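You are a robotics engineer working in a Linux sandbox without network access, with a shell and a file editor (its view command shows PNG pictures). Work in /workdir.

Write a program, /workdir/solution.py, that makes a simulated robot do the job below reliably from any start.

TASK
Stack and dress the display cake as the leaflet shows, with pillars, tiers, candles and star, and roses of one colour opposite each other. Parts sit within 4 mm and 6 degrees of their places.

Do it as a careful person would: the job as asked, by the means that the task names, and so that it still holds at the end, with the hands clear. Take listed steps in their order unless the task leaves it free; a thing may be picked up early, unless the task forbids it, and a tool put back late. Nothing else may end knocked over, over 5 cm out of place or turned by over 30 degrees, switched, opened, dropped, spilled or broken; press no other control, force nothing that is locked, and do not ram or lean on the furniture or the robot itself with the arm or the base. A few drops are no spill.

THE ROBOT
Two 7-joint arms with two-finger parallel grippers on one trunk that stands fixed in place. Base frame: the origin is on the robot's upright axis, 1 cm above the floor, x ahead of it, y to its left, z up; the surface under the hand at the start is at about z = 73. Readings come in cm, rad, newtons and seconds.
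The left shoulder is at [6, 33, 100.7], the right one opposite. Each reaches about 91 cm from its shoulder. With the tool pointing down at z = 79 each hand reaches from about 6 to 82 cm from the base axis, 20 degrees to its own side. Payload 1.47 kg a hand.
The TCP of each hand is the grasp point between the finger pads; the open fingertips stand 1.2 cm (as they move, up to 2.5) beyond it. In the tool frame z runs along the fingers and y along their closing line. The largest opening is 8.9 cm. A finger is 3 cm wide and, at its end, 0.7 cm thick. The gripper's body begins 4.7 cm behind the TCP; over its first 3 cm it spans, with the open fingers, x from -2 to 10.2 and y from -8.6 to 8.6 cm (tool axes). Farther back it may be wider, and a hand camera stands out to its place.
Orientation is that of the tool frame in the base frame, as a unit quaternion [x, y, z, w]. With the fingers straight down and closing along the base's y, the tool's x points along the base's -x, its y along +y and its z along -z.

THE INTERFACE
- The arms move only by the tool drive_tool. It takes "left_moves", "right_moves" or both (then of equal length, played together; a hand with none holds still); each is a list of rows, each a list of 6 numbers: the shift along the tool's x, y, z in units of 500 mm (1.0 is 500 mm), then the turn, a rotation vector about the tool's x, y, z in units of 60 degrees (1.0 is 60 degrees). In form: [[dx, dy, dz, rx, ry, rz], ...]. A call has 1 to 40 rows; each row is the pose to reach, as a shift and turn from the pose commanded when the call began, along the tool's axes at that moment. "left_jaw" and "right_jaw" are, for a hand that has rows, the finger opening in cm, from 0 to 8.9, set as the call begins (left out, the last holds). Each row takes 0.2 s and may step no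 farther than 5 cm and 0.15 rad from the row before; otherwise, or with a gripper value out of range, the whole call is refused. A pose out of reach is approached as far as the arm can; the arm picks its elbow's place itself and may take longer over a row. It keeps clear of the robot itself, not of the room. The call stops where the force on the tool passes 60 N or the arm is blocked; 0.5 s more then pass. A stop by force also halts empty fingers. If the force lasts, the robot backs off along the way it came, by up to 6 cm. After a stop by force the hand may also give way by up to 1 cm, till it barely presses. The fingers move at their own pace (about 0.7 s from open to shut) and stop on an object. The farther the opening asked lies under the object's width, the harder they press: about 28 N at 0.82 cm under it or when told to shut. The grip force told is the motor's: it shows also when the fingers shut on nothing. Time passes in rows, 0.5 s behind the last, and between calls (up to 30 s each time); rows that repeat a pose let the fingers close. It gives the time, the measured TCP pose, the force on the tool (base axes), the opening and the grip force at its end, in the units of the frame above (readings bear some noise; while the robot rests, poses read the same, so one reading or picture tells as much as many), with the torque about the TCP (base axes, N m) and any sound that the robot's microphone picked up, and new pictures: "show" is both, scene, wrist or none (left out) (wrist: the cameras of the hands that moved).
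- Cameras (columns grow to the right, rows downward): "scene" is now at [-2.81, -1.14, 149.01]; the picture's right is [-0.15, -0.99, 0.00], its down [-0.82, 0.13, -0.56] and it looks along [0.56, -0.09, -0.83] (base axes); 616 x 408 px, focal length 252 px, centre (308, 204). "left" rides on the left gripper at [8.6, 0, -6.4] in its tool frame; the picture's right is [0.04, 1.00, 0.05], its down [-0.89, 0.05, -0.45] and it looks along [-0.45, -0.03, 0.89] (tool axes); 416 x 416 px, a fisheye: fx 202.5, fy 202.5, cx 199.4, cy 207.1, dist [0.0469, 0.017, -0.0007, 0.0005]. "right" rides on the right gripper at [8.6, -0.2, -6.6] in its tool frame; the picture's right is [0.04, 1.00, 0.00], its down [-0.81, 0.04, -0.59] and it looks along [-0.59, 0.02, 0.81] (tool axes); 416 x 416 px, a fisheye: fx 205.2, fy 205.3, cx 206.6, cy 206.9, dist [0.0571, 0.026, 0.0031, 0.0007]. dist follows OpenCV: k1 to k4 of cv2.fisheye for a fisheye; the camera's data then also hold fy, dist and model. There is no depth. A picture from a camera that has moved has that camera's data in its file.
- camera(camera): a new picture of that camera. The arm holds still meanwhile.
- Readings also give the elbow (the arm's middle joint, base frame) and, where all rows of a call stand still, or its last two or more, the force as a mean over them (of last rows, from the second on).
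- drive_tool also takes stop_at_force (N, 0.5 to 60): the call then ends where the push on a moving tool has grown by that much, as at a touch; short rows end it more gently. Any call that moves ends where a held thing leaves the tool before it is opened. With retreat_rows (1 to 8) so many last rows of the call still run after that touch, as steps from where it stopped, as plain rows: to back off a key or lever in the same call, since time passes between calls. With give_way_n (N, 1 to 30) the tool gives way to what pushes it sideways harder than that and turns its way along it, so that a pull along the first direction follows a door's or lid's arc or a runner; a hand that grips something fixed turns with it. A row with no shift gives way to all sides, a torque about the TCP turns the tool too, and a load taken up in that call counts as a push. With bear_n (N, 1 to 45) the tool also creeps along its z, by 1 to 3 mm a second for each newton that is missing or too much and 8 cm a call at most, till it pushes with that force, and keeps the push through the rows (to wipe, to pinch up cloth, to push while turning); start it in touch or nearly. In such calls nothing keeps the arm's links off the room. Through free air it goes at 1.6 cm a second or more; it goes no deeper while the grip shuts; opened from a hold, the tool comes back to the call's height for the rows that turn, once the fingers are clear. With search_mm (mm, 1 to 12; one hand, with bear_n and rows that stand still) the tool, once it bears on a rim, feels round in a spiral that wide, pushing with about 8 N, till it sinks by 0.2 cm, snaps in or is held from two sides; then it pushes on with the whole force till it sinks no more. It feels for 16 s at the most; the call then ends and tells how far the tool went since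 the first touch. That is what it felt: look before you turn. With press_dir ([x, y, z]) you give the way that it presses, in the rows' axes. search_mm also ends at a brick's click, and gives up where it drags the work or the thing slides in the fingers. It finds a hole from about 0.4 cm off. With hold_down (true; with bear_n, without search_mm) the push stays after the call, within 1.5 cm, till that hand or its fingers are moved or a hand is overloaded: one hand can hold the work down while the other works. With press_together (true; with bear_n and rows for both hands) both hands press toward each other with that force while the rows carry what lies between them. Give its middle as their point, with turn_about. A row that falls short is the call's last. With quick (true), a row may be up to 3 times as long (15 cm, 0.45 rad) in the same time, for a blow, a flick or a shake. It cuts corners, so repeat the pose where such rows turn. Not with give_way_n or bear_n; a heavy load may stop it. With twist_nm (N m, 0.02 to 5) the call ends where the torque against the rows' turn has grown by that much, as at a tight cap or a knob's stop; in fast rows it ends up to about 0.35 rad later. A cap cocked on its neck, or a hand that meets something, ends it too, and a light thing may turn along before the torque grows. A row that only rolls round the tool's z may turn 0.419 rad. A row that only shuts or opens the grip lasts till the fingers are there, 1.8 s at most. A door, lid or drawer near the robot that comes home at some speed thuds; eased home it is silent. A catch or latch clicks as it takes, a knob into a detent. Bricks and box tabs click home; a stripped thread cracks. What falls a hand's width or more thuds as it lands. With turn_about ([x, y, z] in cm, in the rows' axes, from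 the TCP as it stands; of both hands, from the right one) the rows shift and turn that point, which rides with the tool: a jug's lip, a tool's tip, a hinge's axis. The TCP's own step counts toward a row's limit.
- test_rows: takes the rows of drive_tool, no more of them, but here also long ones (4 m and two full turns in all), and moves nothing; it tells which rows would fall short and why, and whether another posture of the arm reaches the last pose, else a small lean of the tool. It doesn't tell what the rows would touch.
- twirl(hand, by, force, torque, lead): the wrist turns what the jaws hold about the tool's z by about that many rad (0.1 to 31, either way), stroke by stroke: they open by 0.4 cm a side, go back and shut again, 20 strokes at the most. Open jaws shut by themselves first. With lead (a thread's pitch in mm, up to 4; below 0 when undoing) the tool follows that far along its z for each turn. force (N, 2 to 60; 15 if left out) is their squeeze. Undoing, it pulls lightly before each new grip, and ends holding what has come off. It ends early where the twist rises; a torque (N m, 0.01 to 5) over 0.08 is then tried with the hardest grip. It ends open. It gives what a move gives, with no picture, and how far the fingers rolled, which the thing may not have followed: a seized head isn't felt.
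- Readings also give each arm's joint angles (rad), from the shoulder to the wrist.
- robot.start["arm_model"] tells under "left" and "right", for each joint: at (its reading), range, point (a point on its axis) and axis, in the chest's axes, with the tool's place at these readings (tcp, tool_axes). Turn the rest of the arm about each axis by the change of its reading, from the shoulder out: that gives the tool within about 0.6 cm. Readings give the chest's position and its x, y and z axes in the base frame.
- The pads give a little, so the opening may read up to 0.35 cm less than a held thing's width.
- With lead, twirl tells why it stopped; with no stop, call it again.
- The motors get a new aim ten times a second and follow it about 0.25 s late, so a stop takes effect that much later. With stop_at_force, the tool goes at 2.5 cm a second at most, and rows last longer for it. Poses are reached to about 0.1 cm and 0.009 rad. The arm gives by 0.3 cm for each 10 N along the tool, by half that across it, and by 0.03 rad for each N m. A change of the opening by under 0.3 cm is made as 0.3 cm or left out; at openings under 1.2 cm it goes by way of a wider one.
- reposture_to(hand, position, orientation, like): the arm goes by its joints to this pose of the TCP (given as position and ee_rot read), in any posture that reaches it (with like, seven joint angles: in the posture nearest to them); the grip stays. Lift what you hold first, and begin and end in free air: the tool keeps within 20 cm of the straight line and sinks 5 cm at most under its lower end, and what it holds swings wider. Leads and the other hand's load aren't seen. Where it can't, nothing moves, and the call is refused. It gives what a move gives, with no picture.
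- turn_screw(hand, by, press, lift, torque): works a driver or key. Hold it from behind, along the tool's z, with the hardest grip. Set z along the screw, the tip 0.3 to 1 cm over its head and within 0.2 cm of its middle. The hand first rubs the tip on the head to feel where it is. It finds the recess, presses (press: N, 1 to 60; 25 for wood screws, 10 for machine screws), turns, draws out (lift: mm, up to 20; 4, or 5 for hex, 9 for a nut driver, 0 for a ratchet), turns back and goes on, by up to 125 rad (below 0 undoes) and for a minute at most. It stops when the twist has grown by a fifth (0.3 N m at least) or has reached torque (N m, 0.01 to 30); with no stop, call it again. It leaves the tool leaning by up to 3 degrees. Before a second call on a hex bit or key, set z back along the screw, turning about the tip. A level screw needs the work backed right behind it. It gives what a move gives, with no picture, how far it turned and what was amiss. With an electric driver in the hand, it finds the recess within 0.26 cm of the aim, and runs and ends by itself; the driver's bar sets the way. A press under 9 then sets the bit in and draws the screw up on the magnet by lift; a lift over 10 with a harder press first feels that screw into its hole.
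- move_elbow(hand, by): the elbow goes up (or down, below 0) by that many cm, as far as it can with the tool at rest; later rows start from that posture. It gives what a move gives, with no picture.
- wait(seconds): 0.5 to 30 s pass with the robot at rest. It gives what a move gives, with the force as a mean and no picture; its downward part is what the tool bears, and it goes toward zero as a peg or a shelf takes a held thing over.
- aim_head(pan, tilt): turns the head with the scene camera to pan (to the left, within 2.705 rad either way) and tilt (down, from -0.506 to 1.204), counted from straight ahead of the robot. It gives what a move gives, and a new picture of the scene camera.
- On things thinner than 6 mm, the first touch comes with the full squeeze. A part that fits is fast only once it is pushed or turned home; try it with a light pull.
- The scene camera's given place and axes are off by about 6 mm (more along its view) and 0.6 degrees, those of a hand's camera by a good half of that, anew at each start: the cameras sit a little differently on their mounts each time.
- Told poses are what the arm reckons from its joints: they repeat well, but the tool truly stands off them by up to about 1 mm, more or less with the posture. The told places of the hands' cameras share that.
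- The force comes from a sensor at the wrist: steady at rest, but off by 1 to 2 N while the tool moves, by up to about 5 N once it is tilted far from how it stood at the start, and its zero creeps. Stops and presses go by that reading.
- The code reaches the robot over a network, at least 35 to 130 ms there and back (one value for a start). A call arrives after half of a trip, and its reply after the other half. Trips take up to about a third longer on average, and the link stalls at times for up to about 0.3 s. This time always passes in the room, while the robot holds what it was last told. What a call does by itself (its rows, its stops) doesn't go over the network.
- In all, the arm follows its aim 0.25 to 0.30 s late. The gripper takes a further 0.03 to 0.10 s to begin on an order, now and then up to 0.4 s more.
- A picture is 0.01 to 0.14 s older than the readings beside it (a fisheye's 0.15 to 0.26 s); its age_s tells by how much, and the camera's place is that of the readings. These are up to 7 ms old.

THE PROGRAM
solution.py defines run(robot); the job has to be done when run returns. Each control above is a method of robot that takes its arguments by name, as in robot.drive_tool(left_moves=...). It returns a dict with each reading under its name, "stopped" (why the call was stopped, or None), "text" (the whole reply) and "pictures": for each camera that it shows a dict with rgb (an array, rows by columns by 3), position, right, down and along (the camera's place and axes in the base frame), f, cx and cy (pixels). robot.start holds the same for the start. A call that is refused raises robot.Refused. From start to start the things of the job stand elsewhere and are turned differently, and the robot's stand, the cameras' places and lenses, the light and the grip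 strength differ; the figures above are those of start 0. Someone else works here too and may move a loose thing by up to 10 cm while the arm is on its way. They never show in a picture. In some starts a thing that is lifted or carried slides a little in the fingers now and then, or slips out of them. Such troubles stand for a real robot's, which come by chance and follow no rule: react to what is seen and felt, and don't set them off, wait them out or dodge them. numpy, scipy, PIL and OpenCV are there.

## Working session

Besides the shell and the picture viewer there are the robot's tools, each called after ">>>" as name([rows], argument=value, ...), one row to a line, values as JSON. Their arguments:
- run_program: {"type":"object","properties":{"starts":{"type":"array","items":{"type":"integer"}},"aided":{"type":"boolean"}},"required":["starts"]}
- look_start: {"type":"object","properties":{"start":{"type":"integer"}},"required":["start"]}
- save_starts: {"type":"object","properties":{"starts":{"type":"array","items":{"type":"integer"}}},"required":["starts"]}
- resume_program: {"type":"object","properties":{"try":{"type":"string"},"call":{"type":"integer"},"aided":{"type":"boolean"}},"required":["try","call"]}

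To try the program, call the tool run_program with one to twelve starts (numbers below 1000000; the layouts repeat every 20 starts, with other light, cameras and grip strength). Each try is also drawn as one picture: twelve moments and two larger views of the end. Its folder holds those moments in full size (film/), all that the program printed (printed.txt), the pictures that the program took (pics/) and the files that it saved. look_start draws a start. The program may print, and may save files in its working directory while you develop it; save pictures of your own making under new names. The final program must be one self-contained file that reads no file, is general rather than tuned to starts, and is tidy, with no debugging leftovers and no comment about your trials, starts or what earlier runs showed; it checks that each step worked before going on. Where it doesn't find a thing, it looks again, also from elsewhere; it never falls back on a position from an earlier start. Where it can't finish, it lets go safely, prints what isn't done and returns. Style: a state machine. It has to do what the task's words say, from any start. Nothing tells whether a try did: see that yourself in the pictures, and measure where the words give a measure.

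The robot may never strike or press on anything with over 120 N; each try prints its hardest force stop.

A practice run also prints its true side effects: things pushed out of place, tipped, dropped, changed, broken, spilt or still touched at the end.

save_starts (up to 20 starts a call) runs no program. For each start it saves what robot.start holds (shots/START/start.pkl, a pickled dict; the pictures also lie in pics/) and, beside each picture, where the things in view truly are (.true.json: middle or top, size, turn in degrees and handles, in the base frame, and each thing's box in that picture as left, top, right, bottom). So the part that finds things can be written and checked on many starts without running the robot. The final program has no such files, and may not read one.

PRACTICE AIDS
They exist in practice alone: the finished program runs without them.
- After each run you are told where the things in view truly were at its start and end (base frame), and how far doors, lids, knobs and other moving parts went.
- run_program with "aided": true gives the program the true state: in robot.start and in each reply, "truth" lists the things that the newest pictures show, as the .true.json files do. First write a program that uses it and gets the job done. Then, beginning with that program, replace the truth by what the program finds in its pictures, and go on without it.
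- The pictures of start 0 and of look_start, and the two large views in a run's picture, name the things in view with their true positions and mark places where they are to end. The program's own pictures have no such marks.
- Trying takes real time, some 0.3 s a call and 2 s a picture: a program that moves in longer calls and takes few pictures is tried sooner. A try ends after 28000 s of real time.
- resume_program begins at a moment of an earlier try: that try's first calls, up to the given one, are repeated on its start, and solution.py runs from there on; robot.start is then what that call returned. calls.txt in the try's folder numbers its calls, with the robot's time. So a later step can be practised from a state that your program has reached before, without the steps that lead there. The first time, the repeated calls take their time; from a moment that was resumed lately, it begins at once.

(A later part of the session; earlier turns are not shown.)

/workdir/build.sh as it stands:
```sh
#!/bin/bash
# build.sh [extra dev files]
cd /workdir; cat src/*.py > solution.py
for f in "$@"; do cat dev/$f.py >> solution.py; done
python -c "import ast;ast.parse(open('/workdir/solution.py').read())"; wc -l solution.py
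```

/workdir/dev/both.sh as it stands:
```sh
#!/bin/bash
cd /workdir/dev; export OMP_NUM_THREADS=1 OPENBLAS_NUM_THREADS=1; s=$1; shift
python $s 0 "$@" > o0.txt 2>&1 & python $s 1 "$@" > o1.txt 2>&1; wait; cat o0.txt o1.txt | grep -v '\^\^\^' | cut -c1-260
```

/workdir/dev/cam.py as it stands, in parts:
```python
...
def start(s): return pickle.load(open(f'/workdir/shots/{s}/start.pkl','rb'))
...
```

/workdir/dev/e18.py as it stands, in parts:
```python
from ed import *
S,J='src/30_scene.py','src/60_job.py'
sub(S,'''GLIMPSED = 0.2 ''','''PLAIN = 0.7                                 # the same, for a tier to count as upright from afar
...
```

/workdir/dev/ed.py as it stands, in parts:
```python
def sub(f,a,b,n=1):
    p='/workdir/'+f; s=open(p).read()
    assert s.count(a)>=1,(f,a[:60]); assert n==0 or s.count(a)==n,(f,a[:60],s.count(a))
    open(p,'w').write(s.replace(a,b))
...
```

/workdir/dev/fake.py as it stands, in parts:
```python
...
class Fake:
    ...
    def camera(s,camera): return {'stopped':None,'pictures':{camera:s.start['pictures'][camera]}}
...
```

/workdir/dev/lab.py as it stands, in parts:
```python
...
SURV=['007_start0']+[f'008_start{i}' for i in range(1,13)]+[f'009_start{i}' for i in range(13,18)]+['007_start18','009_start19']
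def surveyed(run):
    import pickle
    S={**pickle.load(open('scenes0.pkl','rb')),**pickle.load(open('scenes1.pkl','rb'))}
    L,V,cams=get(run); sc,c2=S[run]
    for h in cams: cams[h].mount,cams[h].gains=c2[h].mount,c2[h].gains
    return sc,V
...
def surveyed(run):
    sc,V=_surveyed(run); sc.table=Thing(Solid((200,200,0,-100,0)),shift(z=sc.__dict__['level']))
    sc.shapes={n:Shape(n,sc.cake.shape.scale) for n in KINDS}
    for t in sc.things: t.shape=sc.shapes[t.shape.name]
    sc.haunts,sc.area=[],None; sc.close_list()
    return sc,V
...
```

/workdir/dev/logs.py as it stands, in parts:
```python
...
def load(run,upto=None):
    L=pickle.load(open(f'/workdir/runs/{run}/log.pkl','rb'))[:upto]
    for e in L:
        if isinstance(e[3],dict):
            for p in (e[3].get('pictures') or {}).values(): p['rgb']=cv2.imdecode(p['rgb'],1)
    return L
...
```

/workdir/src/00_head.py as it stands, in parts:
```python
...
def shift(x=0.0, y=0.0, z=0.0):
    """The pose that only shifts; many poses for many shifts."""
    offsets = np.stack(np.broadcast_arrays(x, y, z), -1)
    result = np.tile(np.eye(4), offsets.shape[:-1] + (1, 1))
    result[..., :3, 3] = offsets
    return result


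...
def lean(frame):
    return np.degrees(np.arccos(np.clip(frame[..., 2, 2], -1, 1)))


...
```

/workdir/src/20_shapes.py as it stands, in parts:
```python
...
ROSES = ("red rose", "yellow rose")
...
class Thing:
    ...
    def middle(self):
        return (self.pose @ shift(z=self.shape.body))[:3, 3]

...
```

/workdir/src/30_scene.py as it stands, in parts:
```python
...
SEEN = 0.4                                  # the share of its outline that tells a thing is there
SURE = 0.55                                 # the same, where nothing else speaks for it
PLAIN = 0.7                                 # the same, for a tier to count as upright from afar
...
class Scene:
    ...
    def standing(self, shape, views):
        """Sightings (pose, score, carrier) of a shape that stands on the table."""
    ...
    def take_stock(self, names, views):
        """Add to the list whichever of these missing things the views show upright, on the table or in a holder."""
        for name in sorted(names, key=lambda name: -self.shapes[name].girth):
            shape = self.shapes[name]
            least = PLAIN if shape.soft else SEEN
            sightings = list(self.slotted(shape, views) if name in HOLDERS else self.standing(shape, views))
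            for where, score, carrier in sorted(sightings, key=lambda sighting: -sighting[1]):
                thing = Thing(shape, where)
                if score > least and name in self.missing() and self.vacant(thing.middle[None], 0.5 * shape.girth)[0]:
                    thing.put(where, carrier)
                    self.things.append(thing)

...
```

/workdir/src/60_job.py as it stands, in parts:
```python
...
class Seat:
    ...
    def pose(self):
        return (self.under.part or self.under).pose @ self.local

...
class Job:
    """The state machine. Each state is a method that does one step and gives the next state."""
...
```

```bash
cd /workdir && cat dev/ed.py && cat src/40_arm.py
```

```text
def sub(f,a,b,n=1):
    p='/workdir/'+f; s=open(p).read()
    assert s.count(a)>=1,(f,a[:60]); assert n==0 or s.count(a)==n,(f,a[:60],s.count(a))
    open(p,'w').write(s.replace(a,b))
def cut(f,a,b,new=''):
    "replace from the start of a up to (not including) b; b None = end"
    p='/workdir/'+f; s=open(p).read(); i=s.index(a); j=len(s) if b is None else s.index(b,i+1)
    open(p,'w').write(s[:i]+new+s[j:])
# -------------------------------------------------------------------------------------- arms

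ELBOW_FOLD = 2.95       # rad beyond which the arm comes too near itself


def fingertip(gap):
    """How far the fingertips stand beyond the TCP at this opening."""
    return np.interp(gap, (0, 1.5, 3, 5, 7, WIDE_OPEN), (2.5, 2.55, 2.5, 2.3, 1.9, 1.25))


def hand_balls(gap):
    """The gripper and its camera as balls (x, y, z, radius) in the tool frame."""
    tip, inner = fingertip(gap), gap / 2
    root = np.array([0, inner + 1.5, tip - 4.8, 1.6])
    knuckle = np.array([0, 3.8 + 0.38 * gap, -4.1 - 0.27 * gap, 1.4])
    finger = np.array([(x, inner + 0.35, tip - 0.35, 0.38) for x in (-1.15, -0.4, 0.4, 1.15)]
                      + [(x, inner + 0.68, tip - back, 0.72) for x in span(0.8, 0.8) for back in (1.5, 2.6, 3.7)]
                      + [root, (root + knuckle) / 2, knuckle])
    body = [(0, y, -7.3, 3.0) for y in span(2.9, 2.9)] + [(0, y, -11.5, 3.9) for y in (-2, 2)]
    body += [(0, 0, -16, 4.7), (0, 0, -20.5, 4.7), (9.2, 0, -8.3, 2.4), (6, 0, -10.7, 1.8), (-4.2, 0, -10.2, 2.7)]
    return np.vstack([finger, finger * (1, -1, 1, 1), body])


def hand_hulls(gap):
    """Convex sets of points (tool frame) that between them cover the gripper."""
    tip, inner = fingertip(gap), gap / 2
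    finger = [((-1.7, 1.7), (inner - 0.12, inner + 1.0), (tip - 1, tip + 0.2)),
              ((-1.7, 1.7), (inner - 0.12, inner + 1.7), (tip - 4.2, tip - 0.6)),
              ((-1.8, 1.8), (inner, inner + 3.0), (tip - 6.5, tip - 3.2)),
              ((-1.8, 1.8), (0.5 + 0.35 * gap, 5.4 + 0.35 * gap), (-8, tip - 5.9))]
    boxes = [np.stack(grid(*(np.linspace(*ends, 5) for ends in box)), 1)
             for box in finger + [((-2.6, 2.6), (-5.4, 5.4), (-8, -4.7))]]
    return boxes + [box * (1, -1, 1) for box in boxes[:-1]]


class Link:
    """The robot's controls, and its newest readings."""

    def __init__(self, robot):
        self.robot, self.reading = robot, dict(robot.start)

    def call(self, control, **arguments):
        try:
            reply = getattr(self.robot, control)(**arguments)
        except self.robot.Refused as refusal:
            raise NoWay(f"{control} was refused: {refusal}") from refusal
        self.reading.update(reply)
        return reply

    def look(self, camera):
        return View(self.call("camera", camera=camera.name)["pictures"][camera.name], camera)


class Arm:
    """One arm: its kinematics, its bulk, its moves and its camera."""

    def __init__(self, link, side):
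        self.link, self.side = link, side
        model = link.reading["arm_model"][side]
        chest = pose(link.reading["chest position"], np.transpose(link.reading["chest axes"]))
        self.rest, self.limits = np.array(model["at"]), np.transpose(model["range"])
        self.limits[1, 3] = min(self.limits[1, 3], ELBOW_FOLD)
        self.pivots = apply(chest, np.array(model["point"]))
        self.axes = unit(np.array(model["axis"]) @ chest[:3, :3].T)
        self.rest_tool = chest @ pose(model["tcp"], np.transpose(model["tool_axes"]))
        self.camera = Camera(side, np.eye(4), np.ones(3))
        self.load, self.commanded = None, self.pose
        self.way_out = None             # where to go back to, while the hand is down among things

    @property
    def pose(self):
        return pose(self.read("position"), Rotation.from_quat(self.read("ee_rot")).as_matrix())

    def read(self, name):
        return np.array(self.link.reading[f"{self.side}_{name}"], float)

    def forward(self, joints):
        """The tool's pose, and each joint's pivot and axis, for many postures."""
        frames, pivots, axes = shift(np.zeros(len(joints))), [], []
        for pivot, axis, angles in zip(self.pivots, self.axes, (joints - self.rest).T):
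            pivots.append(frames[:, :3, :3] @ pivot + frames[:, :3, 3])
            axes.append(frames[:, :3, :3] @ axis)
            frames[:, :3, :3] = frames[:, :3, :3] @ Rotation.from_rotvec(angles[:, None] * axis).as_matrix()
            frames[:, :3, 3] = pivots[-1] - frames[:, :3, :3] @ pivot
        return frames @ self.rest_tool, np.stack(pivots, 1), np.stack(axes, 1)

    def solve(self, targets):
        """Postures for many tool poses, and the strain of each (infinite if it is out of reach).

        The first joint is fixed so that the elbow stays up and, on the right, away from the wall.
        """
        x, y, _ = (targets[:, :3, 3] - 25 * targets[:, :3, 2] - self.pivots[0]).T
        bearing, sign = np.arctan2(y, x), np.sign(self.axes[0, 2])
        swing = bearing
        if self.side == "right":
            far = np.clip((np.hypot(x, y) - 45) / 15, 0, 1)
            swing = (1 - far) * (np.minimum(bearing, 0) - 0.25) + far * np.maximum(bearing, 0.1)
        yaw = np.arctan2(-targets[:, 0, 1] - targets[:, 1, 0], targets[:, 1, 1] - targets[:, 0, 0])
        joints = np.stack(np.broadcast_arrays(sign * swing, 0.2, sign * (bearing - swing), 1.8, 0, 1.0,
                                              sign * (bearing - yaw) + np.pi), 1)
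        for round_ in range(28):
            if round_ == 16:        # bend the wrist the other way rather than roll it over
                rolled = np.cos(joints[:, 4]) < -0.3
                joints[rolled, 4:] = joints[rolled, 4:] * (1, -1, 1) + (np.pi, 0, np.pi)
            tools, pivots, axes = self.forward(joints)
            slopes = np.concatenate([np.cross(axes, tools[:, None, :3, 3] - pivots), 30 * axes], 2)[:, 1:]
            error = np.hstack([(targets - tools)[:, :3, 3], 30 * rotation_vector(targets @ inv(tools))])
            step = (slopes @ np.linalg.solve(slopes.transpose(0, 2, 1) @ slopes + np.eye(6), error[..., None]))[..., 0]
            joints[:, 1:] += step * np.minimum(1, 0.3 / (np.abs(step).max(1, keepdims=True) + 1e-9))
        joints[:, 4:] = wrapped(joints[:, 4:], 2 * np.pi)
        slack = np.minimum(joints - self.limits[0], self.limits[1] - joints).min(1)
        length = norm(self.pivots[3] - self.pivots[1]) + norm(self.pivots[5] - self.pivots[3])
        spare = length - norm(pivots[:, 5] - pivots[:, 1], axis=1)
        strain = sum(3 * np.maximum(1 - share, 0) for share in (slack / 0.4, spare / 3, np.abs(joints[:, 5]) / 0.3))
        return joints, np.where((norm(error, axis=1) < 0.1) & (slack > 0.12) & (spare > 0.8), strain, np.inf)

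    def arm_balls(self, joints):
        """The links from the upper arm to the wrist as balls, for many postures."""
        _, pivots, axes = self.forward(joints)
        shoulder, upper, elbow, wrist, flange = (pivots[:, i] for i in (1, 2, 3, 5, 6))
        forearm = axes[:, 4] * np.sign((axes[:, 4] * (elbow - wrist)).sum(1, keepdims=True))
        behind = axes[:, 6] * (axes[:, 6] * (wrist - flange)).sum(1, keepdims=True)
        centres = [(shoulder + upper) / 2, upper, elbow - 5.5 * axes[:, 3], elbow + 3 * axes[:, 3], flange + behind,
                   wrist - 4 * axes[:, 5], wrist + 4 * axes[:, 5], *(wrist + way * forearm for way in (8, 16, 24))]
        return np.stack(centres, 1), np.full(len(centres), 5.3)

    def balls(self, joints, gap):
        """Centres and radii of the balls of arm, hand and load, for many postures."""
        hand = hand_balls(gap)
        if self.load:
            skin = self.load.shape.points[np.linspace(0, len(self.load.shape.points) - 1, 89).astype(int)]
            hand = np.vstack([hand, np.c_[apply(self.load.local, skin), np.full(len(skin), 0.2)]])
        centres, radii = self.arm_balls(joints)
        return np.hstack([centres, apply(self.forward(joints)[0], hand[:, :3])]), np.r_[radii, hand[:, 3]]

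    def distance(self, points):
        """How far the points lie outside the room that this arm needs as it stands."""
        centres, radii = self.balls(self.read("joint angles")[None], self.read("finger_gap"))
        gaps = [norm(points - centre, axis=-1) - radius for centre, radius in zip(centres[0], radii) if radius > 1.5]
        return np.min(gaps, 0) - 2.5

    def drive(self, rows, jaw=None, **options):
        """Play rows; gives why the call was stopped, or None."""
        if jaw is not None:
            options[f"{self.side}_jaw"] = float(np.clip(jaw, 0, WIDE_OPEN))
        return self.link.call("drive_tool", **{f"{self.side}_moves": rows.tolist()}, **options)["stopped"]

    def glide(self, target, speed=8.0, **options):
        """Go straight to a pose, at about so many cm a second; gives why it was stopped, or None."""
        change = inv(self.commanded) @ target
        way, turning = change[:3, 3], rotation_vector(change)
        count = int(np.clip(np.ceil(max(norm(way) / (0.2 * speed), norm(turning) / 0.1)), 1, 39))
        shares = np.minimum(np.arange(1, count + 2) / count, 1)
        return self.arrive(target, self.drive(shares[:, None] * np.r_[way / 50, turning / np.radians(60)], **options))

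    def arrive(self, target, stopped):
        """Keep track of the pose from which the next rows count."""
        self.commanded = self.pose if stopped or norm((target - self.pose)[:3, 3]) > 0.5 else target
        return stopped

    def pause(self, jaw=None):
        self.drive(np.zeros((2, 6)), jaw)

    def set_jaw(self, opening):
        """Move the fingers, and wait until they are there or press on something."""
        if abs(opening - self.read("finger_gap")) > 0.2:
            self.pause(opening)
        for _ in range(3):
            if abs(opening - self.read("finger_gap")) > 0.3 and not self.presses():
                self.pause()

    def back_out(self):
        if self.way_out is not None:
            target, self.way_out = self.way_out, None
            if self.glide(target, 2.5, stop_at_force=15):
                raise Trouble(f"the {self.side} hand was stopped on its way out")

    def hop(self, target, joints, splits=3):
        """Go to a near pose by the joints, in halves if the robot will not do it in one."""
        orientation = Rotation.from_matrix(target[:3, :3]).as_quat().tolist()
        try:
            reply = self.link.call("reposture_to", hand=self.side, position=target[:3, 3].tolist(),
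                                   orientation=orientation, like=joints.tolist())
        except NoWay:
            if not splits:
                raise
            halfway = (self.read("joint angles") + joints) / 2
            self.hop(self.forward(halfway[None])[0][0], halfway, splits - 1)
            self.hop(target, joints, splits - 1)
            return
        if self.arrive(target, reply["stopped"]):
            raise Trouble(f"the {self.side} arm was {reply['stopped']}")
        if np.abs(self.read("joint angles") - joints).max() > 0.5:
            raise Trouble(f"the {self.side} arm took another posture")

    def swing(self, target, joints):
        """Go to a pose by the joints, in hops so short that the robot keeps to the posture."""
        start = self.read("joint angles")
        strides = 0.18 if min(start[5], joints[5]) < 0.3 else np.array([0.8] * 6 + [3.2])
        postures = np.linspace(start, joints, 2 + int(np.abs((joints - start) / strides).max()))[1:]
        for stop, posture in zip([*self.forward(postures)[0][:-1], target], postures):
            self.hop(stop, posture)

    def tuck_in(self):
        """Turn the elbow to its usual place, with the hand staying where it is."""
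        joints = np.r_[self.solve(self.pose[None])[0][0, :6], self.read("joint angles")[6]]
        self.swing(self.forward(joints[None])[0][0], joints)

    def presses(self):
        return self.read("finger_force") > 1.2

    def take(self, shape):
        """Close the fingers on a part, no harder than need be. A bloom is narrower if it is taken askew."""
        for opening in shape.width - shape.squeeze - 0.4 * np.arange(3 if shape.wobble else 1):
            self.set_jaw(opening)
            if self.presses():
                break

    def holds(self, shape):
        widest = shape.height if shape.wobble else shape.width
        return self.presses() and 0.6 * shape.width < self.read("finger_gap") < widest + 0.45

    def slack_gap(self):
        """The opening that frees the load."""
        return max(self.load.shape.width, self.read("finger_gap")) + 1

    def cover(self, view):
        """Mark what this hand hides in a view."""
        for hull in hand_hulls(self.read("finger_gap")):
            view.cover(apply(self.pose, hull))
        return view

    def look(self):
        """A picture from the hand's camera, once the arm has come to rest."""
        self.pause()
        return self.cover(self.link.look(self.camera))
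```

```bash
cd /workdir && cat dev/harness.py | head -70; sed -i 's/^ALWAYS, LIMIT, DROPS = .*/ALWAYS, LIMIT, DROPS = False, 900, 0/' dev/job_run.py && ./build.sh harness job_run; grep -n -i "stop" runs/040_start73/calls.txt | head
```

```text
# ================================================================= development harness
import pickle as _pickle, time as _time, traceback as _tb
NAMES = {'bottom cake tier': 'bottom tier', 'middle cake tier': 'middle tier', 'top cake tier': 'top tier', 'cake pillar': 'pillar',
         'cake candle': 'candle', 'star topper': 'star', 'red sugar rose': 'red rose', 'yellow sugar rose': 'yellow rose',
         'pick holder': 'candle holder', 'pillar holder': 'pillar holder'}


class Proxy:
    def __init__(self, robot):
        self._r, self.start, self.Refused = robot, robot.start, robot.Refused
        self.log, self.tag, self.truth = [('start', '', {}, self._pack(robot.start))], '', []

    def _pack(self, reply):
        reply = dict(reply)
        if reply.get('pictures'):
            reply['pictures'] = {k: {**p, 'rgb': cv2.imencode('.png', p['rgb'])[1]} for k, p in reply['pictures'].items()}
        return reply

    def __getattr__(self, name):
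        def call(**kw):
            try:
                reply = getattr(self._r, name)(**kw)
            except self._r.Refused as ex:
                self.log.append((name, self.tag, kw, {'refused': str(ex)}))
                raise
            self.log.append((name, self.tag, kw, self._pack(reply)))
            if reply.get('pictures') and 'truth' in reply:
                self.truth = reply['truth']
            return reply
        return call

    def note(self, what, value):
        self.log.append(('note', self.tag, what, value))

    def save(self):
        _pickle.dump(self.log, open('log.pkl', 'wb'))
2220 solution.py
```

>>> run_program(starts=[81,73], aided=true)

```text
start 81: the program ran to its end; ended at 1100 s after 634 calls; force stops 0; side effects: none; picture: runs/041_start81/film.png
truly, at the start (base frame, cm): bottom cake tier middle [58.2, -5.3, 78.5], turned -91.0 degrees; cake pillar middle [41.5, 22.2, 80.0], turned -78.0 degrees; cake pillar middle [47.2, 23.1, 80.0], turned 68.0 degrees; cake pillar middle [42.5, 16.5, 80.0], turned -47.0 degrees; cake pillar middle [48.1, 17.4, 80.0], turned -58.0 degrees; yellow sugar rose middle [76.6, -25.3, 76.7], turned 45.0 degrees; red sugar rose middle [71.7, 0.3, 76.7], turned -132.0 degrees; yellow sugar rose middle [75.0, -5.9, 76.7], turned 33.0 degrees; red sugar rose middle [76.3, -31.3, 76.7], turned 26.0 degrees; middle cake tier middle [59.1, 18.0, 79.1], turned -69.0 degrees; top cake tier middle [39.8, 5.0, 77.2], turned -47.0 degrees; cake candle middle [57.9, -20.4, 79.8], turned 4.0 degrees; cake candle middle [57.9, -25.2, 79.8], turned -32.0 degrees; cake candle middle [63.7, -20.5, 79.8], turned -41.0 degrees; cake candle middle [63.6, -30.1, 79.8], turned 137.0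 degrees; star topper middle [63.6, -25.3, 79.8], turned 31.0 degrees
truly, at the end (base frame, cm): bottom cake tier middle [58.2, -5.3, 78.5], turned -91.0 degrees; cake pillar middle [55.3, -2.4, 82.9], turned -77.0 degrees; cake pillar middle [55.3, -8.1, 82.9], turned 79.0 degrees; cake pillar middle [61.0, -8.2, 82.9], turned -46.0 degrees; red sugar rose middle [58.0, -11.6, 82.1], turned -109.0 degrees; yellow sugar rose middle [51.8, -5.1, 82.1], turned 38.0 degrees; red sugar rose middle [58.2, 1.1, 82.1], turned -13.0 degrees; middle cake tier middle [58.2, -5.3, 90.3], turned -91.0 degrees; top cake tier middle [58.2, -5.3, 94.0], turned -48.0 degrees; cake candle middle [58.1, -9.3, 94.1], turned -57.0 degrees; cake candle middle [58.3, -1.4, 94.1], turned 87.0 degrees; cake candle middle [54.3, -5.2, 94.1], turned -27.0 degrees; cake candle middle [62.2, -5.3, 94.1], turned 169.0 degrees; star topper middle [58.3, -5.3, 98.6], turned 89.0 degrees; candy stick middle [46.4, 42.1, 78.3], turned 10.0 degrees; lollipop middle [53.7, 36.5, 78.9], turned -87.0 degrees
The cake is stacked and dressed.

start 73: the program ran to its end; ended at 1003 s after 614 calls; force stops 0; side effects: none; picture: runs/041_start73/film.png
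truly, at the start (base frame, cm): bottom cake tier middle [54.3, -0.6, 78.3], turned -89.0 degrees; cake pillar middle [37.9, 25.0, 79.8], turned 57.0 degrees; cake pillar middle [43.8, 24.7, 79.8], turned -82.0 degrees; cake pillar middle [37.6, 19.1, 79.8], turned -9.0 degrees; cake pillar middle [43.5, 18.8, 79.8], turned -140.0 degrees; yellow sugar rose middle [53.3, -38.7, 76.5], turned -69.0 degrees; red sugar rose middle [71.0, -17.6, 76.5], turned -82.0 degrees; yellow sugar rose middle [46.5, -35.2, 76.5], turned -112.0 degrees; red sugar rose middle [68.4, -37.5, 76.5], turned -70.0 degrees; middle cake tier middle [59.6, 21.9, 78.9], turned -61.0 degrees; top cake tier middle [36.5, -4.7, 76.9], turned 174.0 degrees; cake candle middle [57.1, -17.6, 79.6], turned -173.0 degrees; cake candle middle [58.3, -22.4, 79.6], turned 63.0 degrees; cake candle middle [62.8, -16.1, 79.6], turned 63.0 degrees; cake candle middle [65.3, -25.7, 79.6], turned -50.0 degrees; star topper middle [64.0, -20.9, 79.6], turned 71.0 degrees
truly, at the end (base frame, cm): bottom cake tier middle [54.3, -0.6, 78.3], turned -89.0 degrees; cake pillar middle [51.2, 2.2, 82.8], turned 46.0 degrees; cake pillar middle [51.3, -3.6, 82.8], turned -15.0 degrees; cake pillar middle [57.2, -3.5, 82.8], turned -134.0 degrees; yellow sugar rose middle [47.8, -0.7, 82.0], turned 21.0 degrees; red sugar rose middle [54.4, -7.1, 82.0], turned -5.0 degrees; red sugar rose middle [54.2, 5.9, 82.0], turned -15.0 degrees; middle cake tier middle [54.2, -0.6, 90.3], turned -89.0 degrees; top cake tier middle [54.2, -0.6, 94.2], turned 173.0 degrees; cake candle middle [54.1, 3.5, 94.3], turned 115.0 degrees; cake candle middle [54.3, -4.7, 94.3], turned -11.0 degrees; cake candle middle [50.2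, -0.6, 94.3], turned 170.0 degrees; cake candle middle [58.2, -0.6, 94.3], turned -20.0 degrees; star topper middle [54.2, -0.5, 98.8], turned 91.0 degrees; lollipop middle [42.5, 38.4, 78.5], turned -132.0 degrees; lollipop middle [45.5, 41.7, 78.5], turned -132.0 degrees
The cake is stacked and dressed.
```

```bash
cd /workdir && sed -i 's/^ALWAYS, LIMIT, DROPS = .*/ALWAYS, LIMIT, DROPS = False, 480, 0/' dev/job_run.py && ./build.sh harness job_run
```

```text
2220 solution.py
```

>>> resume_program(try="040_start81", call=217, aided=true)

```text
start 81: the program ran to its end; ended at 1197 s after 447 calls; force stops 0; side effects: house stick was pushed out of place; picture: runs/042_start81/film.png
truly, at the start (base frame, cm): bottom cake tier middle [58.2, -5.3, 78.5], turned -91.0 degrees; cake pillar middle [41.5, 22.2, 80.0], turned -78.0 degrees; cake pillar middle [47.2, 23.1, 80.0], turned 68.0 degrees; cake pillar middle [42.5, 16.5, 80.0], turned -47.0 degrees; cake pillar middle [48.1, 17.4, 80.0], turned -58.0 degrees; yellow sugar rose middle [76.6, -25.3, 76.7], turned 45.0 degrees; red sugar rose middle [71.7, 0.3, 76.7], turned -132.0 degrees; yellow sugar rose middle [75.0, -5.9, 76.7], turned 33.0 degrees; red sugar rose middle [76.3, -31.3, 76.7], turned 26.0 degrees; middle cake tier middle [59.1, 18.0, 79.1], turned -69.0 degrees; top cake tier middle [39.8, 5.0, 77.2], turned -47.0 degrees; cake candle middle [57.9, -20.4, 79.8], turned 4.0 degrees; cake candle middle [57.9, -25.2, 79.8], turned -32.0 degrees; cake candle middle [63.7, -20.5, 79.8], turned -41.0 degrees; cake candle middle [63.6, -30.1, 79.8], turned 137.0 degrees; star topper middle [63.6, -25.3, 79.8], turned 31.0 degrees
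truly, at the end (base frame, cm): bottom cake tier middle [58.2, -5.3, 78.5], turned -91.0 degrees; cake pillar middle [41.5, 22.2, 80.0], turned -78.0 degrees; cake pillar middle [47.2, 23.1, 80.0], turned 68.0 degrees; cake pillar middle [42.5, 16.5, 80.0], turned -47.0 degrees; cake pillar middle [48.1, 17.4, 80.0], turned -58.0 degrees; yellow sugar rose middle [64.6, -5.4, 82.1], turned 49.0 degrees; red sugar rose middle [58.0, -11.6, 82.1], turned -110.0 degrees; yellow sugar rose middle [49.4, 33.9, 78.0], turned 93.0 degrees; red sugar rose middle [58.2, 1.1, 82.1], turned -1.0 degrees; middle cake tier middle [59.1, 18.0, 79.1], turned -69.0 degrees; top cake tier middle [39.8, 5.0, 77.2], turned -47.0 degrees; cake candle middle [57.9, -20.4, 79.8], turned 4.0 degrees; cake candle middle [57.9, -25.2, 79.8], turned -32.0 degrees; cake candle middle [63.7, -20.5, 79.8], turned -41.0 degrees; cake candle middle [63.6, -30.1, 79.8], turned 137.0 degrees; star topper middle [63.6, -25.3, 79.8], turned 31.0 degrees
settle 177 yellow rose True; locate: the red rose is no longer where it was
  @ 179 186; pursue 196 SEARCH []; settle 270 red rose True; locate: the red rose is no longer where it was
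  @ 272 277; pursue 286 SEARCH []; settle 358 red rose True; grasp: the yellow rose is no longer where it was
  @ 367 371; pursue 401 CHOOSE []; set_down: the yellow rose had to be set down
  @ 418 428; pursue 464 CHOOSE []; grasp: the hand met something on its way to the yellow rose
  @ 471 473; grasp: the hand met something on its way to the yellow rose
  @ 480 482; Not done: yellow rose, pillar, pillar, pillar, pillar, middle tier, top tier, candle, candle, candle, candle, star
```

```bash
cd /workdir/dev && cat > t72.py <<'EOF'
from lab import *
import pickle
L=pickle.load(open(f'/workdir/runs/{sys.argv[1]}/log.pkl','rb'))
for i,e in enumerate(L):
    if e[0]=='note' and e[2]=='state':
        st=e[3]
        print(i,st['state'],'>',st['next'],st['arm'],[(n[0],tuple((P@shift(z=2.6))[:3,3].round(1).tolist()),int(lean(P))) for n,P,c in st['things'] if n in ROSES])
    if e[0]=='note' and e[2]=='room': print(e[3]['known_to'])
EOF
python t72.py 042_start81
```

```text
12 OVERVIEW > SURVEY left []
98 SURVEY > CHOOSE left [('r', (46.9, 40.9, 77.6), 0), ('r', (46.8, 43.3, 77.6), 0), ('y', (73.8, -13.7, 77.6), 0)]
-100.0
101 CHOOSE > SEARCH left [('r', (46.9, 40.9, 77.6), 0), ('r', (46.8, 43.3, 77.6), 0), ('y', (73.8, -13.7, 77.6), 0)]
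177 SEARCH > CHOOSE left [('r', (46.9, 40.9, 77.6), 0), ('r', (46.8, 43.3, 77.6), 0), ('y', (73.8, -13.7, 77.6), 0), ('y', (64.6, -5.4, 83.0), 0)]
178 CHOOSE > LOCATE left [('r', (46.9, 40.9, 77.6), 0), ('r', (46.8, 43.3, 77.6), 0), ('y', (73.8, -13.7, 77.6), 0), ('y', (64.6, -5.4, 83.0), 0)]
186 LOCATE > RECOVER left [('r', (46.8, 43.3, 77.6), 0), ('y', (73.8, -13.7, 77.6), 0), ('y', (64.6, -5.4, 83.0), 0)]
187 RECOVER > CHOOSE left [('r', (46.8, 43.3, 77.6), 0), ('y', (73.8, -13.7, 77.6), 0), ('y', (64.6, -5.4, 83.0), 0)]
188 CHOOSE > PURSUE left [('r', (46.8, 43.3, 77.6), 0), ('y', (73.8, -13.7, 77.6), 0), ('y', (64.6, -5.4, 83.0), 0)]
195 PURSUE > SEARCH right [('r', (46.8, 43.3, 77.6), 0), ('y', (73.8, -13.7, 77.6), 0), ('y', (64.6, -5.4, 83.0), 0)]
270 SEARCH > CHOOSE right [('r', (46.8, 43.3, 77.6), 0), ('y', (73.8, -13.7, 77.6), 0), ('y', (64.6, -5.4, 83.0), 0), ('r', (58.3, 1.1, 83.0), 0)]
271 CHOOSE > LOCATE left [('r', (46.8, 43.3, 77.6), 0), ('y', (73.8, -13.7, 77.6), 0), ('y', (64.6, -5.4, 83.0), 0), ('r', (58.3, 1.1, 83.0), 0)]
277 LOCATE > RECOVER left [('y', (73.8, -13.7, 77.6), 0), ('y', (64.6, -5.4, 83.0), 0), ('r', (58.3, 1.1, 83.0), 0)]
278 RECOVER > CHOOSE left [('y', (73.8, -13.7, 77.6), 0), ('y', (64.6, -5.4, 83.0), 0), ('r', (58.3, 1.1, 83.0), 0)]
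279 CHOOSE > PURSUE left [('y', (73.8, -13.7, 77.6), 0), ('y', (64.6, -5.4, 83.0), 0), ('r', (58.3, 1.1, 83.0), 0)]
285 PURSUE > SEARCH right [('y', (73.8, -13.7, 77.6), 0), ('y', (64.6, -5.4, 83.0), 0), ('r', (58.3, 1.1, 83.0), 0)]
358 SEARCH > CHOOSE right [('y', (73.8, -13.7, 77.6), 0), ('y', (64.6, -5.4, 83.0), 0), ('r', (58.3, 1.1, 83.0), 0), ('r', (58.1, -11.6, 83.0), 0)]
359 CHOOSE > LOCATE right [('y', (73.8, -13.7, 77.6), 0), ('y', (64.6, -5.4, 83.0), 0), ('r', (58.3, 1.1, 83.0), 0), ('r', (58.1, -11.6, 83.0), 0)]
366 LOCATE > GRASP right [('y', (74.2, -14.0, 77.6), 0), ('y', (64.6, -5.4, 83.0), 0), ('r', (58.3, 1.1, 83.0), 0), ('r', (58.1, -11.6, 83.0), 0)]
371 GRASP > RECOVER right [('y', (64.6, -5.4, 83.0), 0), ('r', (58.3, 1.1, 83.0), 0), ('r', (58.1, -11.6, 83.0), 0)]
373 RECOVER > CHOOSE right [('y', (64.6, -5.4, 83.0), 0), ('r', (58.3, 1.1, 83.0), 0), ('r', (58.1, -11.6, 83.0), 0)]
374 CHOOSE > PURSUE right [('y', (64.6, -5.4, 83.0), 0), ('r', (58.3, 1.1, 83.0), 0), ('r', (58.1, -11.6, 83.0), 0)]
400 PURSUE > CHOOSE right [('y', (64.6, -5.4, 83.0), 0), ('r', (58.3, 1.1, 83.0), 0), ('r', (58.1, -11.6, 83.0), 0), ('y', (75.4, -14.4, 76.0), 179)]
401 CHOOSE > LOCATE right [('y', (64.6, -5.4, 83.0), 0), ('r', (58.3, 1.1, 83.0), 0), ('r', (58.1, -11.6, 83.0), 0), ('y', (75.4, -14.4, 76.0), 179)]
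407 LOCATE > GRASP right [('y', (64.6, -5.4, 83.0), 0), ('r', (58.3, 1.1, 83.0), 0), ('r', (58.1, -11.6, 83.0), 0), ('y', (75.4, -14.5, 76.0), 179)]
417 GRASP > SET_DOWN right [('y', (64.6, -5.4, 83.0), 0), ('r', (58.3, 1.1, 83.0), 0), ('r', (58.1, -11.6, 83.0), 0), ('y', (75.4, -14.5, 79.2), 179)]
428 SET_DOWN > RECOVER right [('y', (64.6, -5.4, 83.0), 0), ('r', (58.3, 1.1, 83.0), 0), ('r', (58.1, -11.6, 83.0), 0)]
429 RECOVER > CHOOSE right [('y', (64.6, -5.4, 83.0), 0), ('r', (58.3, 1.1, 83.0), 0), ('r', (58.1, -11.6, 83.0), 0)]
430 CHOOSE > PURSUE right [('y', (64.6, -5.4, 83.0), 0), ('r', (58.3, 1.1, 83.0), 0), ('r', (58.1, -11.6, 83.0), 0)]
463 PURSUE > CHOOSE left [('y', (64.6, -5.4, 83.0), 0), ('r', (58.3, 1.1, 83.0), 0), ('r', (58.1, -11.6, 83.0), 0), ('y', (50.2, 33.9, 78.1), 82)]
464 CHOOSE > LOCATE left [('y', (64.6, -5.4, 83.0), 0), ('r', (58.3, 1.1, 83.0), 0), ('r', (58.1, -11.6, 83.0), 0), ('y', (50.2, 33.9, 78.1), 82)]
470 LOCATE > GRASP left [('y', (64.6, -5.4, 83.0), 0), ('r', (58.3, 1.1, 83.0), 0), ('r', (58.1, -11.6, 83.0), 0), ('y', (50.1, 33.9, 78.1), 82)]
473 GRASP > RECOVER left [('y', (64.6, -5.4, 83.0), 0), ('r', (58.3, 1.1, 83.0), 0), ('r', (58.1, -11.6, 83.0), 0), ('y', (50.1, 33.9, 78.1), 82)]
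475 RECOVER > CHOOSE left [('y', (64.6, -5.4, 83.0), 0), ('r', (58.3, 1.1, 83.0), 0), ('r', (58.1, -11.6, 83.0), 0), ('y', (50.1, 33.9, 78.1), 82)]
476 CHOOSE > LOCATE left [('y', (64.6, -5.4, 83.0), 0), ('r', (58.3, 1.1, 83.0), 0), ('r', (58.1, -11.6, 83.0), 0), ('y', (50.1, 33.9, 78.1), 82)]
479 LOCATE > GRASP left [('y', (64.6, -5.4, 83.0), 0), ('r', (58.3, 1.1, 83.0), 0), ('r', (58.1, -11.6, 83.0), 0), ('y', (49.6, 34.1, 78.1), 82)]
482 GRASP > RECOVER left [('y', (64.6, -5.4, 83.0), 0), ('r', (58.3, 1.1, 83.0), 0), ('r', (58.1, -11.6, 83.0), 0), ('y', (49.6, 34.1, 78.1), 82)]
486 FINISH > DONE left [('y', (64.6, -5.4, 83.0), 0), ('r', (58.3, 1.1, 83.0), 0), ('r', (58.1, -11.6, 83.0), 0), ('y', (49.6, 34.1, 78.1), 82)]
```

View /workdir/runs/042_start81/film.png

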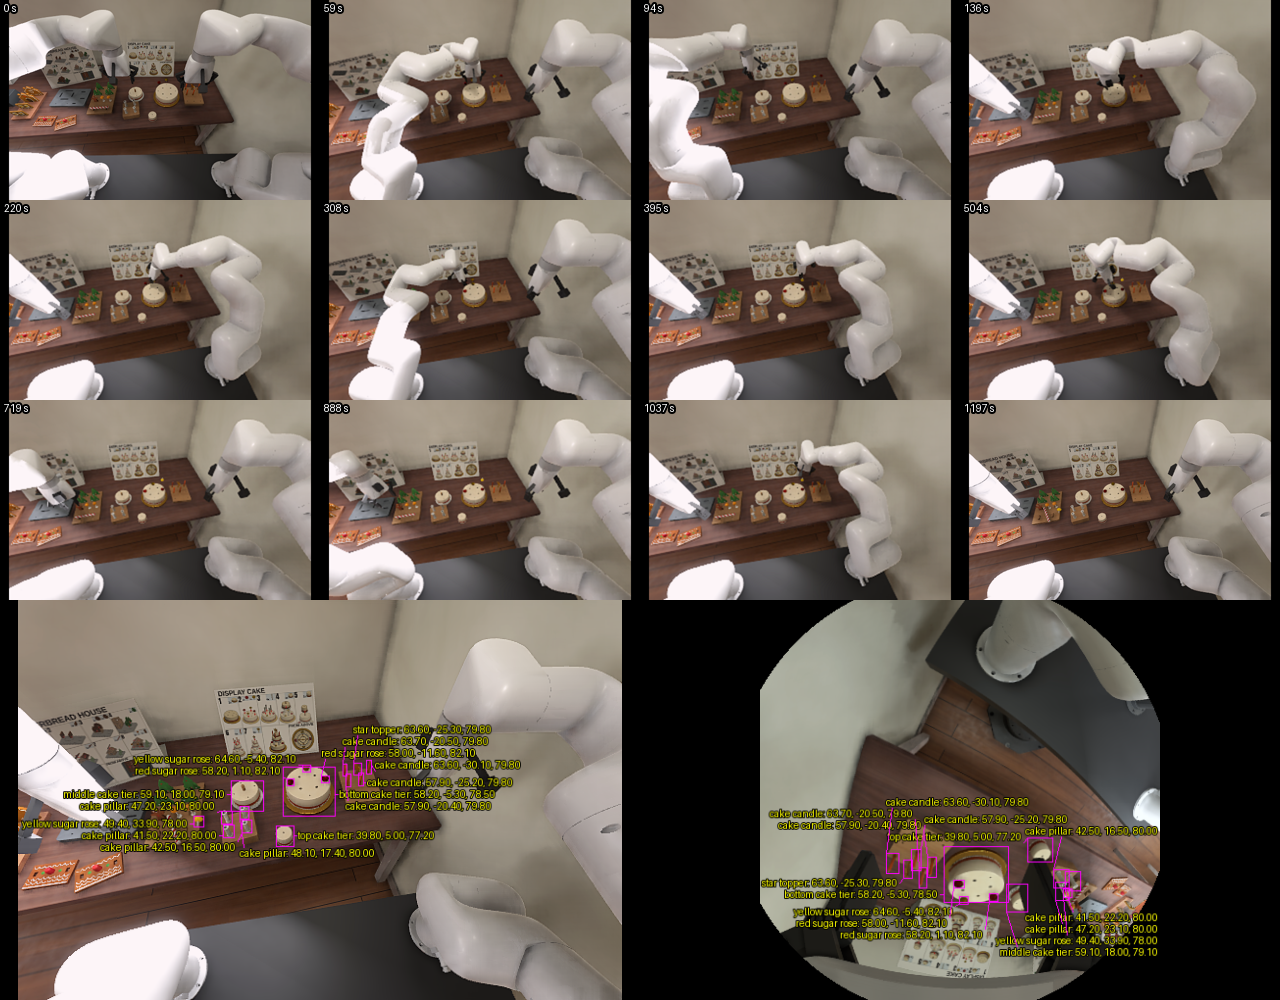

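```bash
cd /workdir/dev && cat > t73.py <<'EOF'
"scores of true and false roses in the survey"
from lab import *
for k in range(int(sys.argv[1]),20,2):
    sc,V=surveyed(SURV[k]); V=[v for v in V if v.tag.startswith('survey') and v.camera.name!='scene']
    R=[t for t in sc.things if t.shape.name in ROSES]; sc.things=[t for t in sc.things if t not in R]
    from fake import Fake; import cam
    sc.trunk=Job(Fake(cam.start(k),None)).scene.trunk
    out=f'{k} left edge {max(t.middle[1]+t.shape.girth for t in sc.things):.0f}: '
    for n in ROSES:
        out+=n[0]+' '
        for w,s,_ in sorted(sc.standing(sc.shapes[n],V),key=lambda a:-a[1]):
            if s>0.25: out+=f'{"*" if any(norm(r.pose[:2,3]-w[:2,3])<1 for r in R) else ""}{s:.2f}@{w[1,3]:.0f} '
    print(out,flush=True)
EOF
./both.sh t73.py
```

```text
0 left edge 27: r y 
2 left edge 30: r y 
4 left edge 25: r y 
6 left edge 20: r y 
8 left edge 25: r y 
10 left edge 29: r y 
12 left edge 31: r y 
14 left edge 30: r y 
16 left edge 30: r y 
18 left edge 20: r y 
1 left edge 25: r y 
3 left edge 24: r y 
5 left edge 23: r y 
7 left edge 28: r y 
9 left edge 28: r y 
11 left edge 28: r y 
13 left edge 27: r y 
15 left edge 17: r y 
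17 left edge 16: r y 
19 left edge 21: r y 
```

```bash
cd /workdir/dev && sed -i "s/V=\[v for v in V if v.tag.startswith('survey') and v.camera.name!='scene'\]/V=[v for v in V if v.camera.name!='scene'][-20:]/" t73.py && python -c "
from lab import *
sc,V=surveyed(SURV[1]); print([(v.i,v.tag,v.camera.name) for v in V])" && ./both.sh t73.py
```

```text
[(0, '', 'scene'), (0, '', 'right'), (0, '', 'left'), (5, 'over', 'scene'), (6, 'over', 'left'), (7, 'over', 'right'), (10, 'cal', 'left'), (13, 'cal', 'left'), (16, 'cal', 'left'), (19, 'cal', 'left'), (22, 'cal', 'left'), (25, 'cal', 'left'), (29, 'cal', 'left'), (32, 'side', 'left'), (35, 'side', 'left'), (38, 'side', 'left'), (42, 'cal', 'right'), (45, 'cal', 'right'), (50, 'cal', 'right'), (53, 'cal', 'right'), (56, 'cal', 'right'), (59, 'cal', 'right'), (62, 'cal', 'right'), (65, 'side', 'right'), (68, 'side', 'right'), (71, 'side', 'right')]
0 left edge 27: r *0.87@-10 *0.87@-35 y *0.93@-27 *0.83@-35 
2 left edge 30: r *0.79@-40 *0.77@-9 y *0.89@-38 *0.83@-9 
4 left edge 25: r *0.81@-15 *0.74@-41 y *0.87@-21 *0.79@-1 
6 left edge 20: r *0.89@-26 *0.85@-8 0.37@38 0.36@40 0.31@34 0.26@33 y *0.76@-4 *0.68@-45 0.39@40 
8 left edge 25: r *0.84@-24 *0.73@-42 y *0.88@-13 *0.75@6 
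10 left edge 29: r *0.82@-17 *0.76@-36 y *0.92@-36 *0.83@-7 0.31@5 0.26@-0 
12 left edge 31: r *0.75@-39 *0.69@-37 0.26@-26 y *0.85@-32 *0.76@-41 0.33@43 
14 left edge 30: r *0.77@-32 *0.72@-37 y *0.86@-18 *0.81@-31 
16 left edge 30: r *0.82@-35 *0.77@4 y *0.87@-10 *0.82@-31 0.40@40 0.31@41 
18 left edge 20: r *0.78@-38 *0.75@-38 0.30@-28 y *0.79@-48 *0.77@-44 0.48@38 
1 left edge 25: r *0.89@0 *0.83@-32 0.26@3 y *0.86@-6 *0.84@-25 
3 left edge 24: r *0.86@-31 *0.74@-39 0.35@6 0.34@4 y *0.83@-21 *0.77@-6 0.28@39 
5 left edge 23: r *0.87@-17 *0.81@-9 0.32@38 0.32@40 0.30@36 y *0.79@1 *0.65@-34 0.25@40 
7 left edge 28: r *0.92@-40 *0.90@-14 y *0.90@-16 *0.85@-40 0.39@40 0.26@2 
9 left edge 28: r *0.81@-29 *0.80@13 y *0.89@-35 *0.88@-8 0.35@-6 0.32@6 
11 left edge 28: r *0.87@-15 *0.86@-19 y *0.87@-25 *0.80@-5 0.36@39 
13 left edge 27: r *0.85@-18 *0.84@-38 y *0.85@-35 *0.82@-39 0.35@40 0.28@9 0.28@1 0.28@-7 
15 left edge 17: r *0.84@-26 *0.83@-30 y *0.85@-30 *0.78@-46 0.35@36 0.26@-4 
17 left edge 16: r *0.88@-16 *0.82@-39 y *0.88@-42 *0.76@-43 
19 left edge 21: r *0.89@-15 *0.71@-48 0.33@17 y *0.84@-32 *0.80@-19 0.39@39 0.29@38 
```

```bash
cd /workdir/dev && python - <<'EOF'
from ed import *
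sub('src/30_scene.py',"least = PLAIN if shape.soft else SEEN","least = PLAIN if shape.soft else SURE if name in ROSES else SEEN")
EOF
cd /workdir && sed -i 's/^ALWAYS, LIMIT, DROPS = .*/ALWAYS, LIMIT, DROPS = False, 560, 0/' dev/job_run.py && ./build.sh harness job_run
```

```text
2220 solution.py
```

>>> resume_program(try="040_start81", call=217, aided=true)

```text
start 81: the program ran to its end; ended at 1255 s after 525 calls; force stops 0; side effects: none; picture: runs/043_start81/film.png
truly, at the start (base frame, cm): bottom cake tier middle [58.2, -5.3, 78.5], turned -91.0 degrees; cake pillar middle [41.5, 22.2, 80.0], turned -78.0 degrees; cake pillar middle [47.2, 23.1, 80.0], turned 68.0 degrees; cake pillar middle [42.5, 16.5, 80.0], turned -47.0 degrees; cake pillar middle [48.1, 17.4, 80.0], turned -58.0 degrees; yellow sugar rose middle [76.6, -25.3, 76.7], turned 45.0 degrees; red sugar rose middle [71.7, 0.3, 76.7], turned -132.0 degrees; yellow sugar rose middle [75.0, -5.9, 76.7], turned 33.0 degrees; red sugar rose middle [76.3, -31.3, 76.7], turned 26.0 degrees; middle cake tier middle [59.1, 18.0, 79.1], turned -69.0 degrees; top cake tier middle [39.8, 5.0, 77.2], turned -47.0 degrees; cake candle middle [57.9, -20.4, 79.8], turned 4.0 degrees; cake candle middle [57.9, -25.2, 79.8], turned -32.0 degrees; cake candle middle [63.7, -20.5, 79.8], turned -41.0 degrees; cake candle middle [63.6, -30.1, 79.8], turned 137.0 degrees; star topper middle [63.6, -25.3, 79.8], turned 31.0 degrees
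truly, at the end (base frame, cm): bottom cake tier middle [58.2, -5.3, 78.5], turned -91.0 degrees; cake pillar middle [75.3, -10.5, 75.9], turned 176.0 degrees; cake pillar middle [47.2, 23.2, 80.0], turned 68.0 degrees; cake pillar middle [61.0, -8.2, 82.9], turned -45.0 degrees; cake pillar middle [61.1, -2.5, 82.9], turned -59.0 degrees; yellow sugar rose middle [64.6, -5.4, 82.1], turned 49.0 degrees; red sugar rose middle [58.0, -11.6, 82.1], turned -110.0 degrees; yellow sugar rose middle [51.8, -5.1, 82.1], turned 95.0 degrees; red sugar rose middle [58.2, 1.1, 82.1], turned -1.0 degrees; middle cake tier middle [59.1, 18.0, 79.1], turned -69.0 degrees; top cake tier middle [39.8, 5.0, 77.2], turned -47.0 degrees; cake candle middle [57.9, -20.4, 79.8], turned 4.0 degrees; cake candle middle [57.9, -25.2, 79.8], turned -32.0 degrees; cake candle middle [63.7, -20.5, 79.8], turned -41.0 degrees; cake candle middle [63.6, -30.1, 79.8], turned 137.0 degrees; star topper middle [63.6, -25.3, 79.8], turned 31.0 degrees
settle 172 yellow rose True; settle 193 red rose True; settle 214 red rose True; set_down: the yellow rose had to be set down
  @ 250 255; pursue 285 CHOOSE []; exam 356 [-0.04 -0.    0.02]; Not done: pillar, pillar, middle tier, top tier, candle, candle, candle, candle, star
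```

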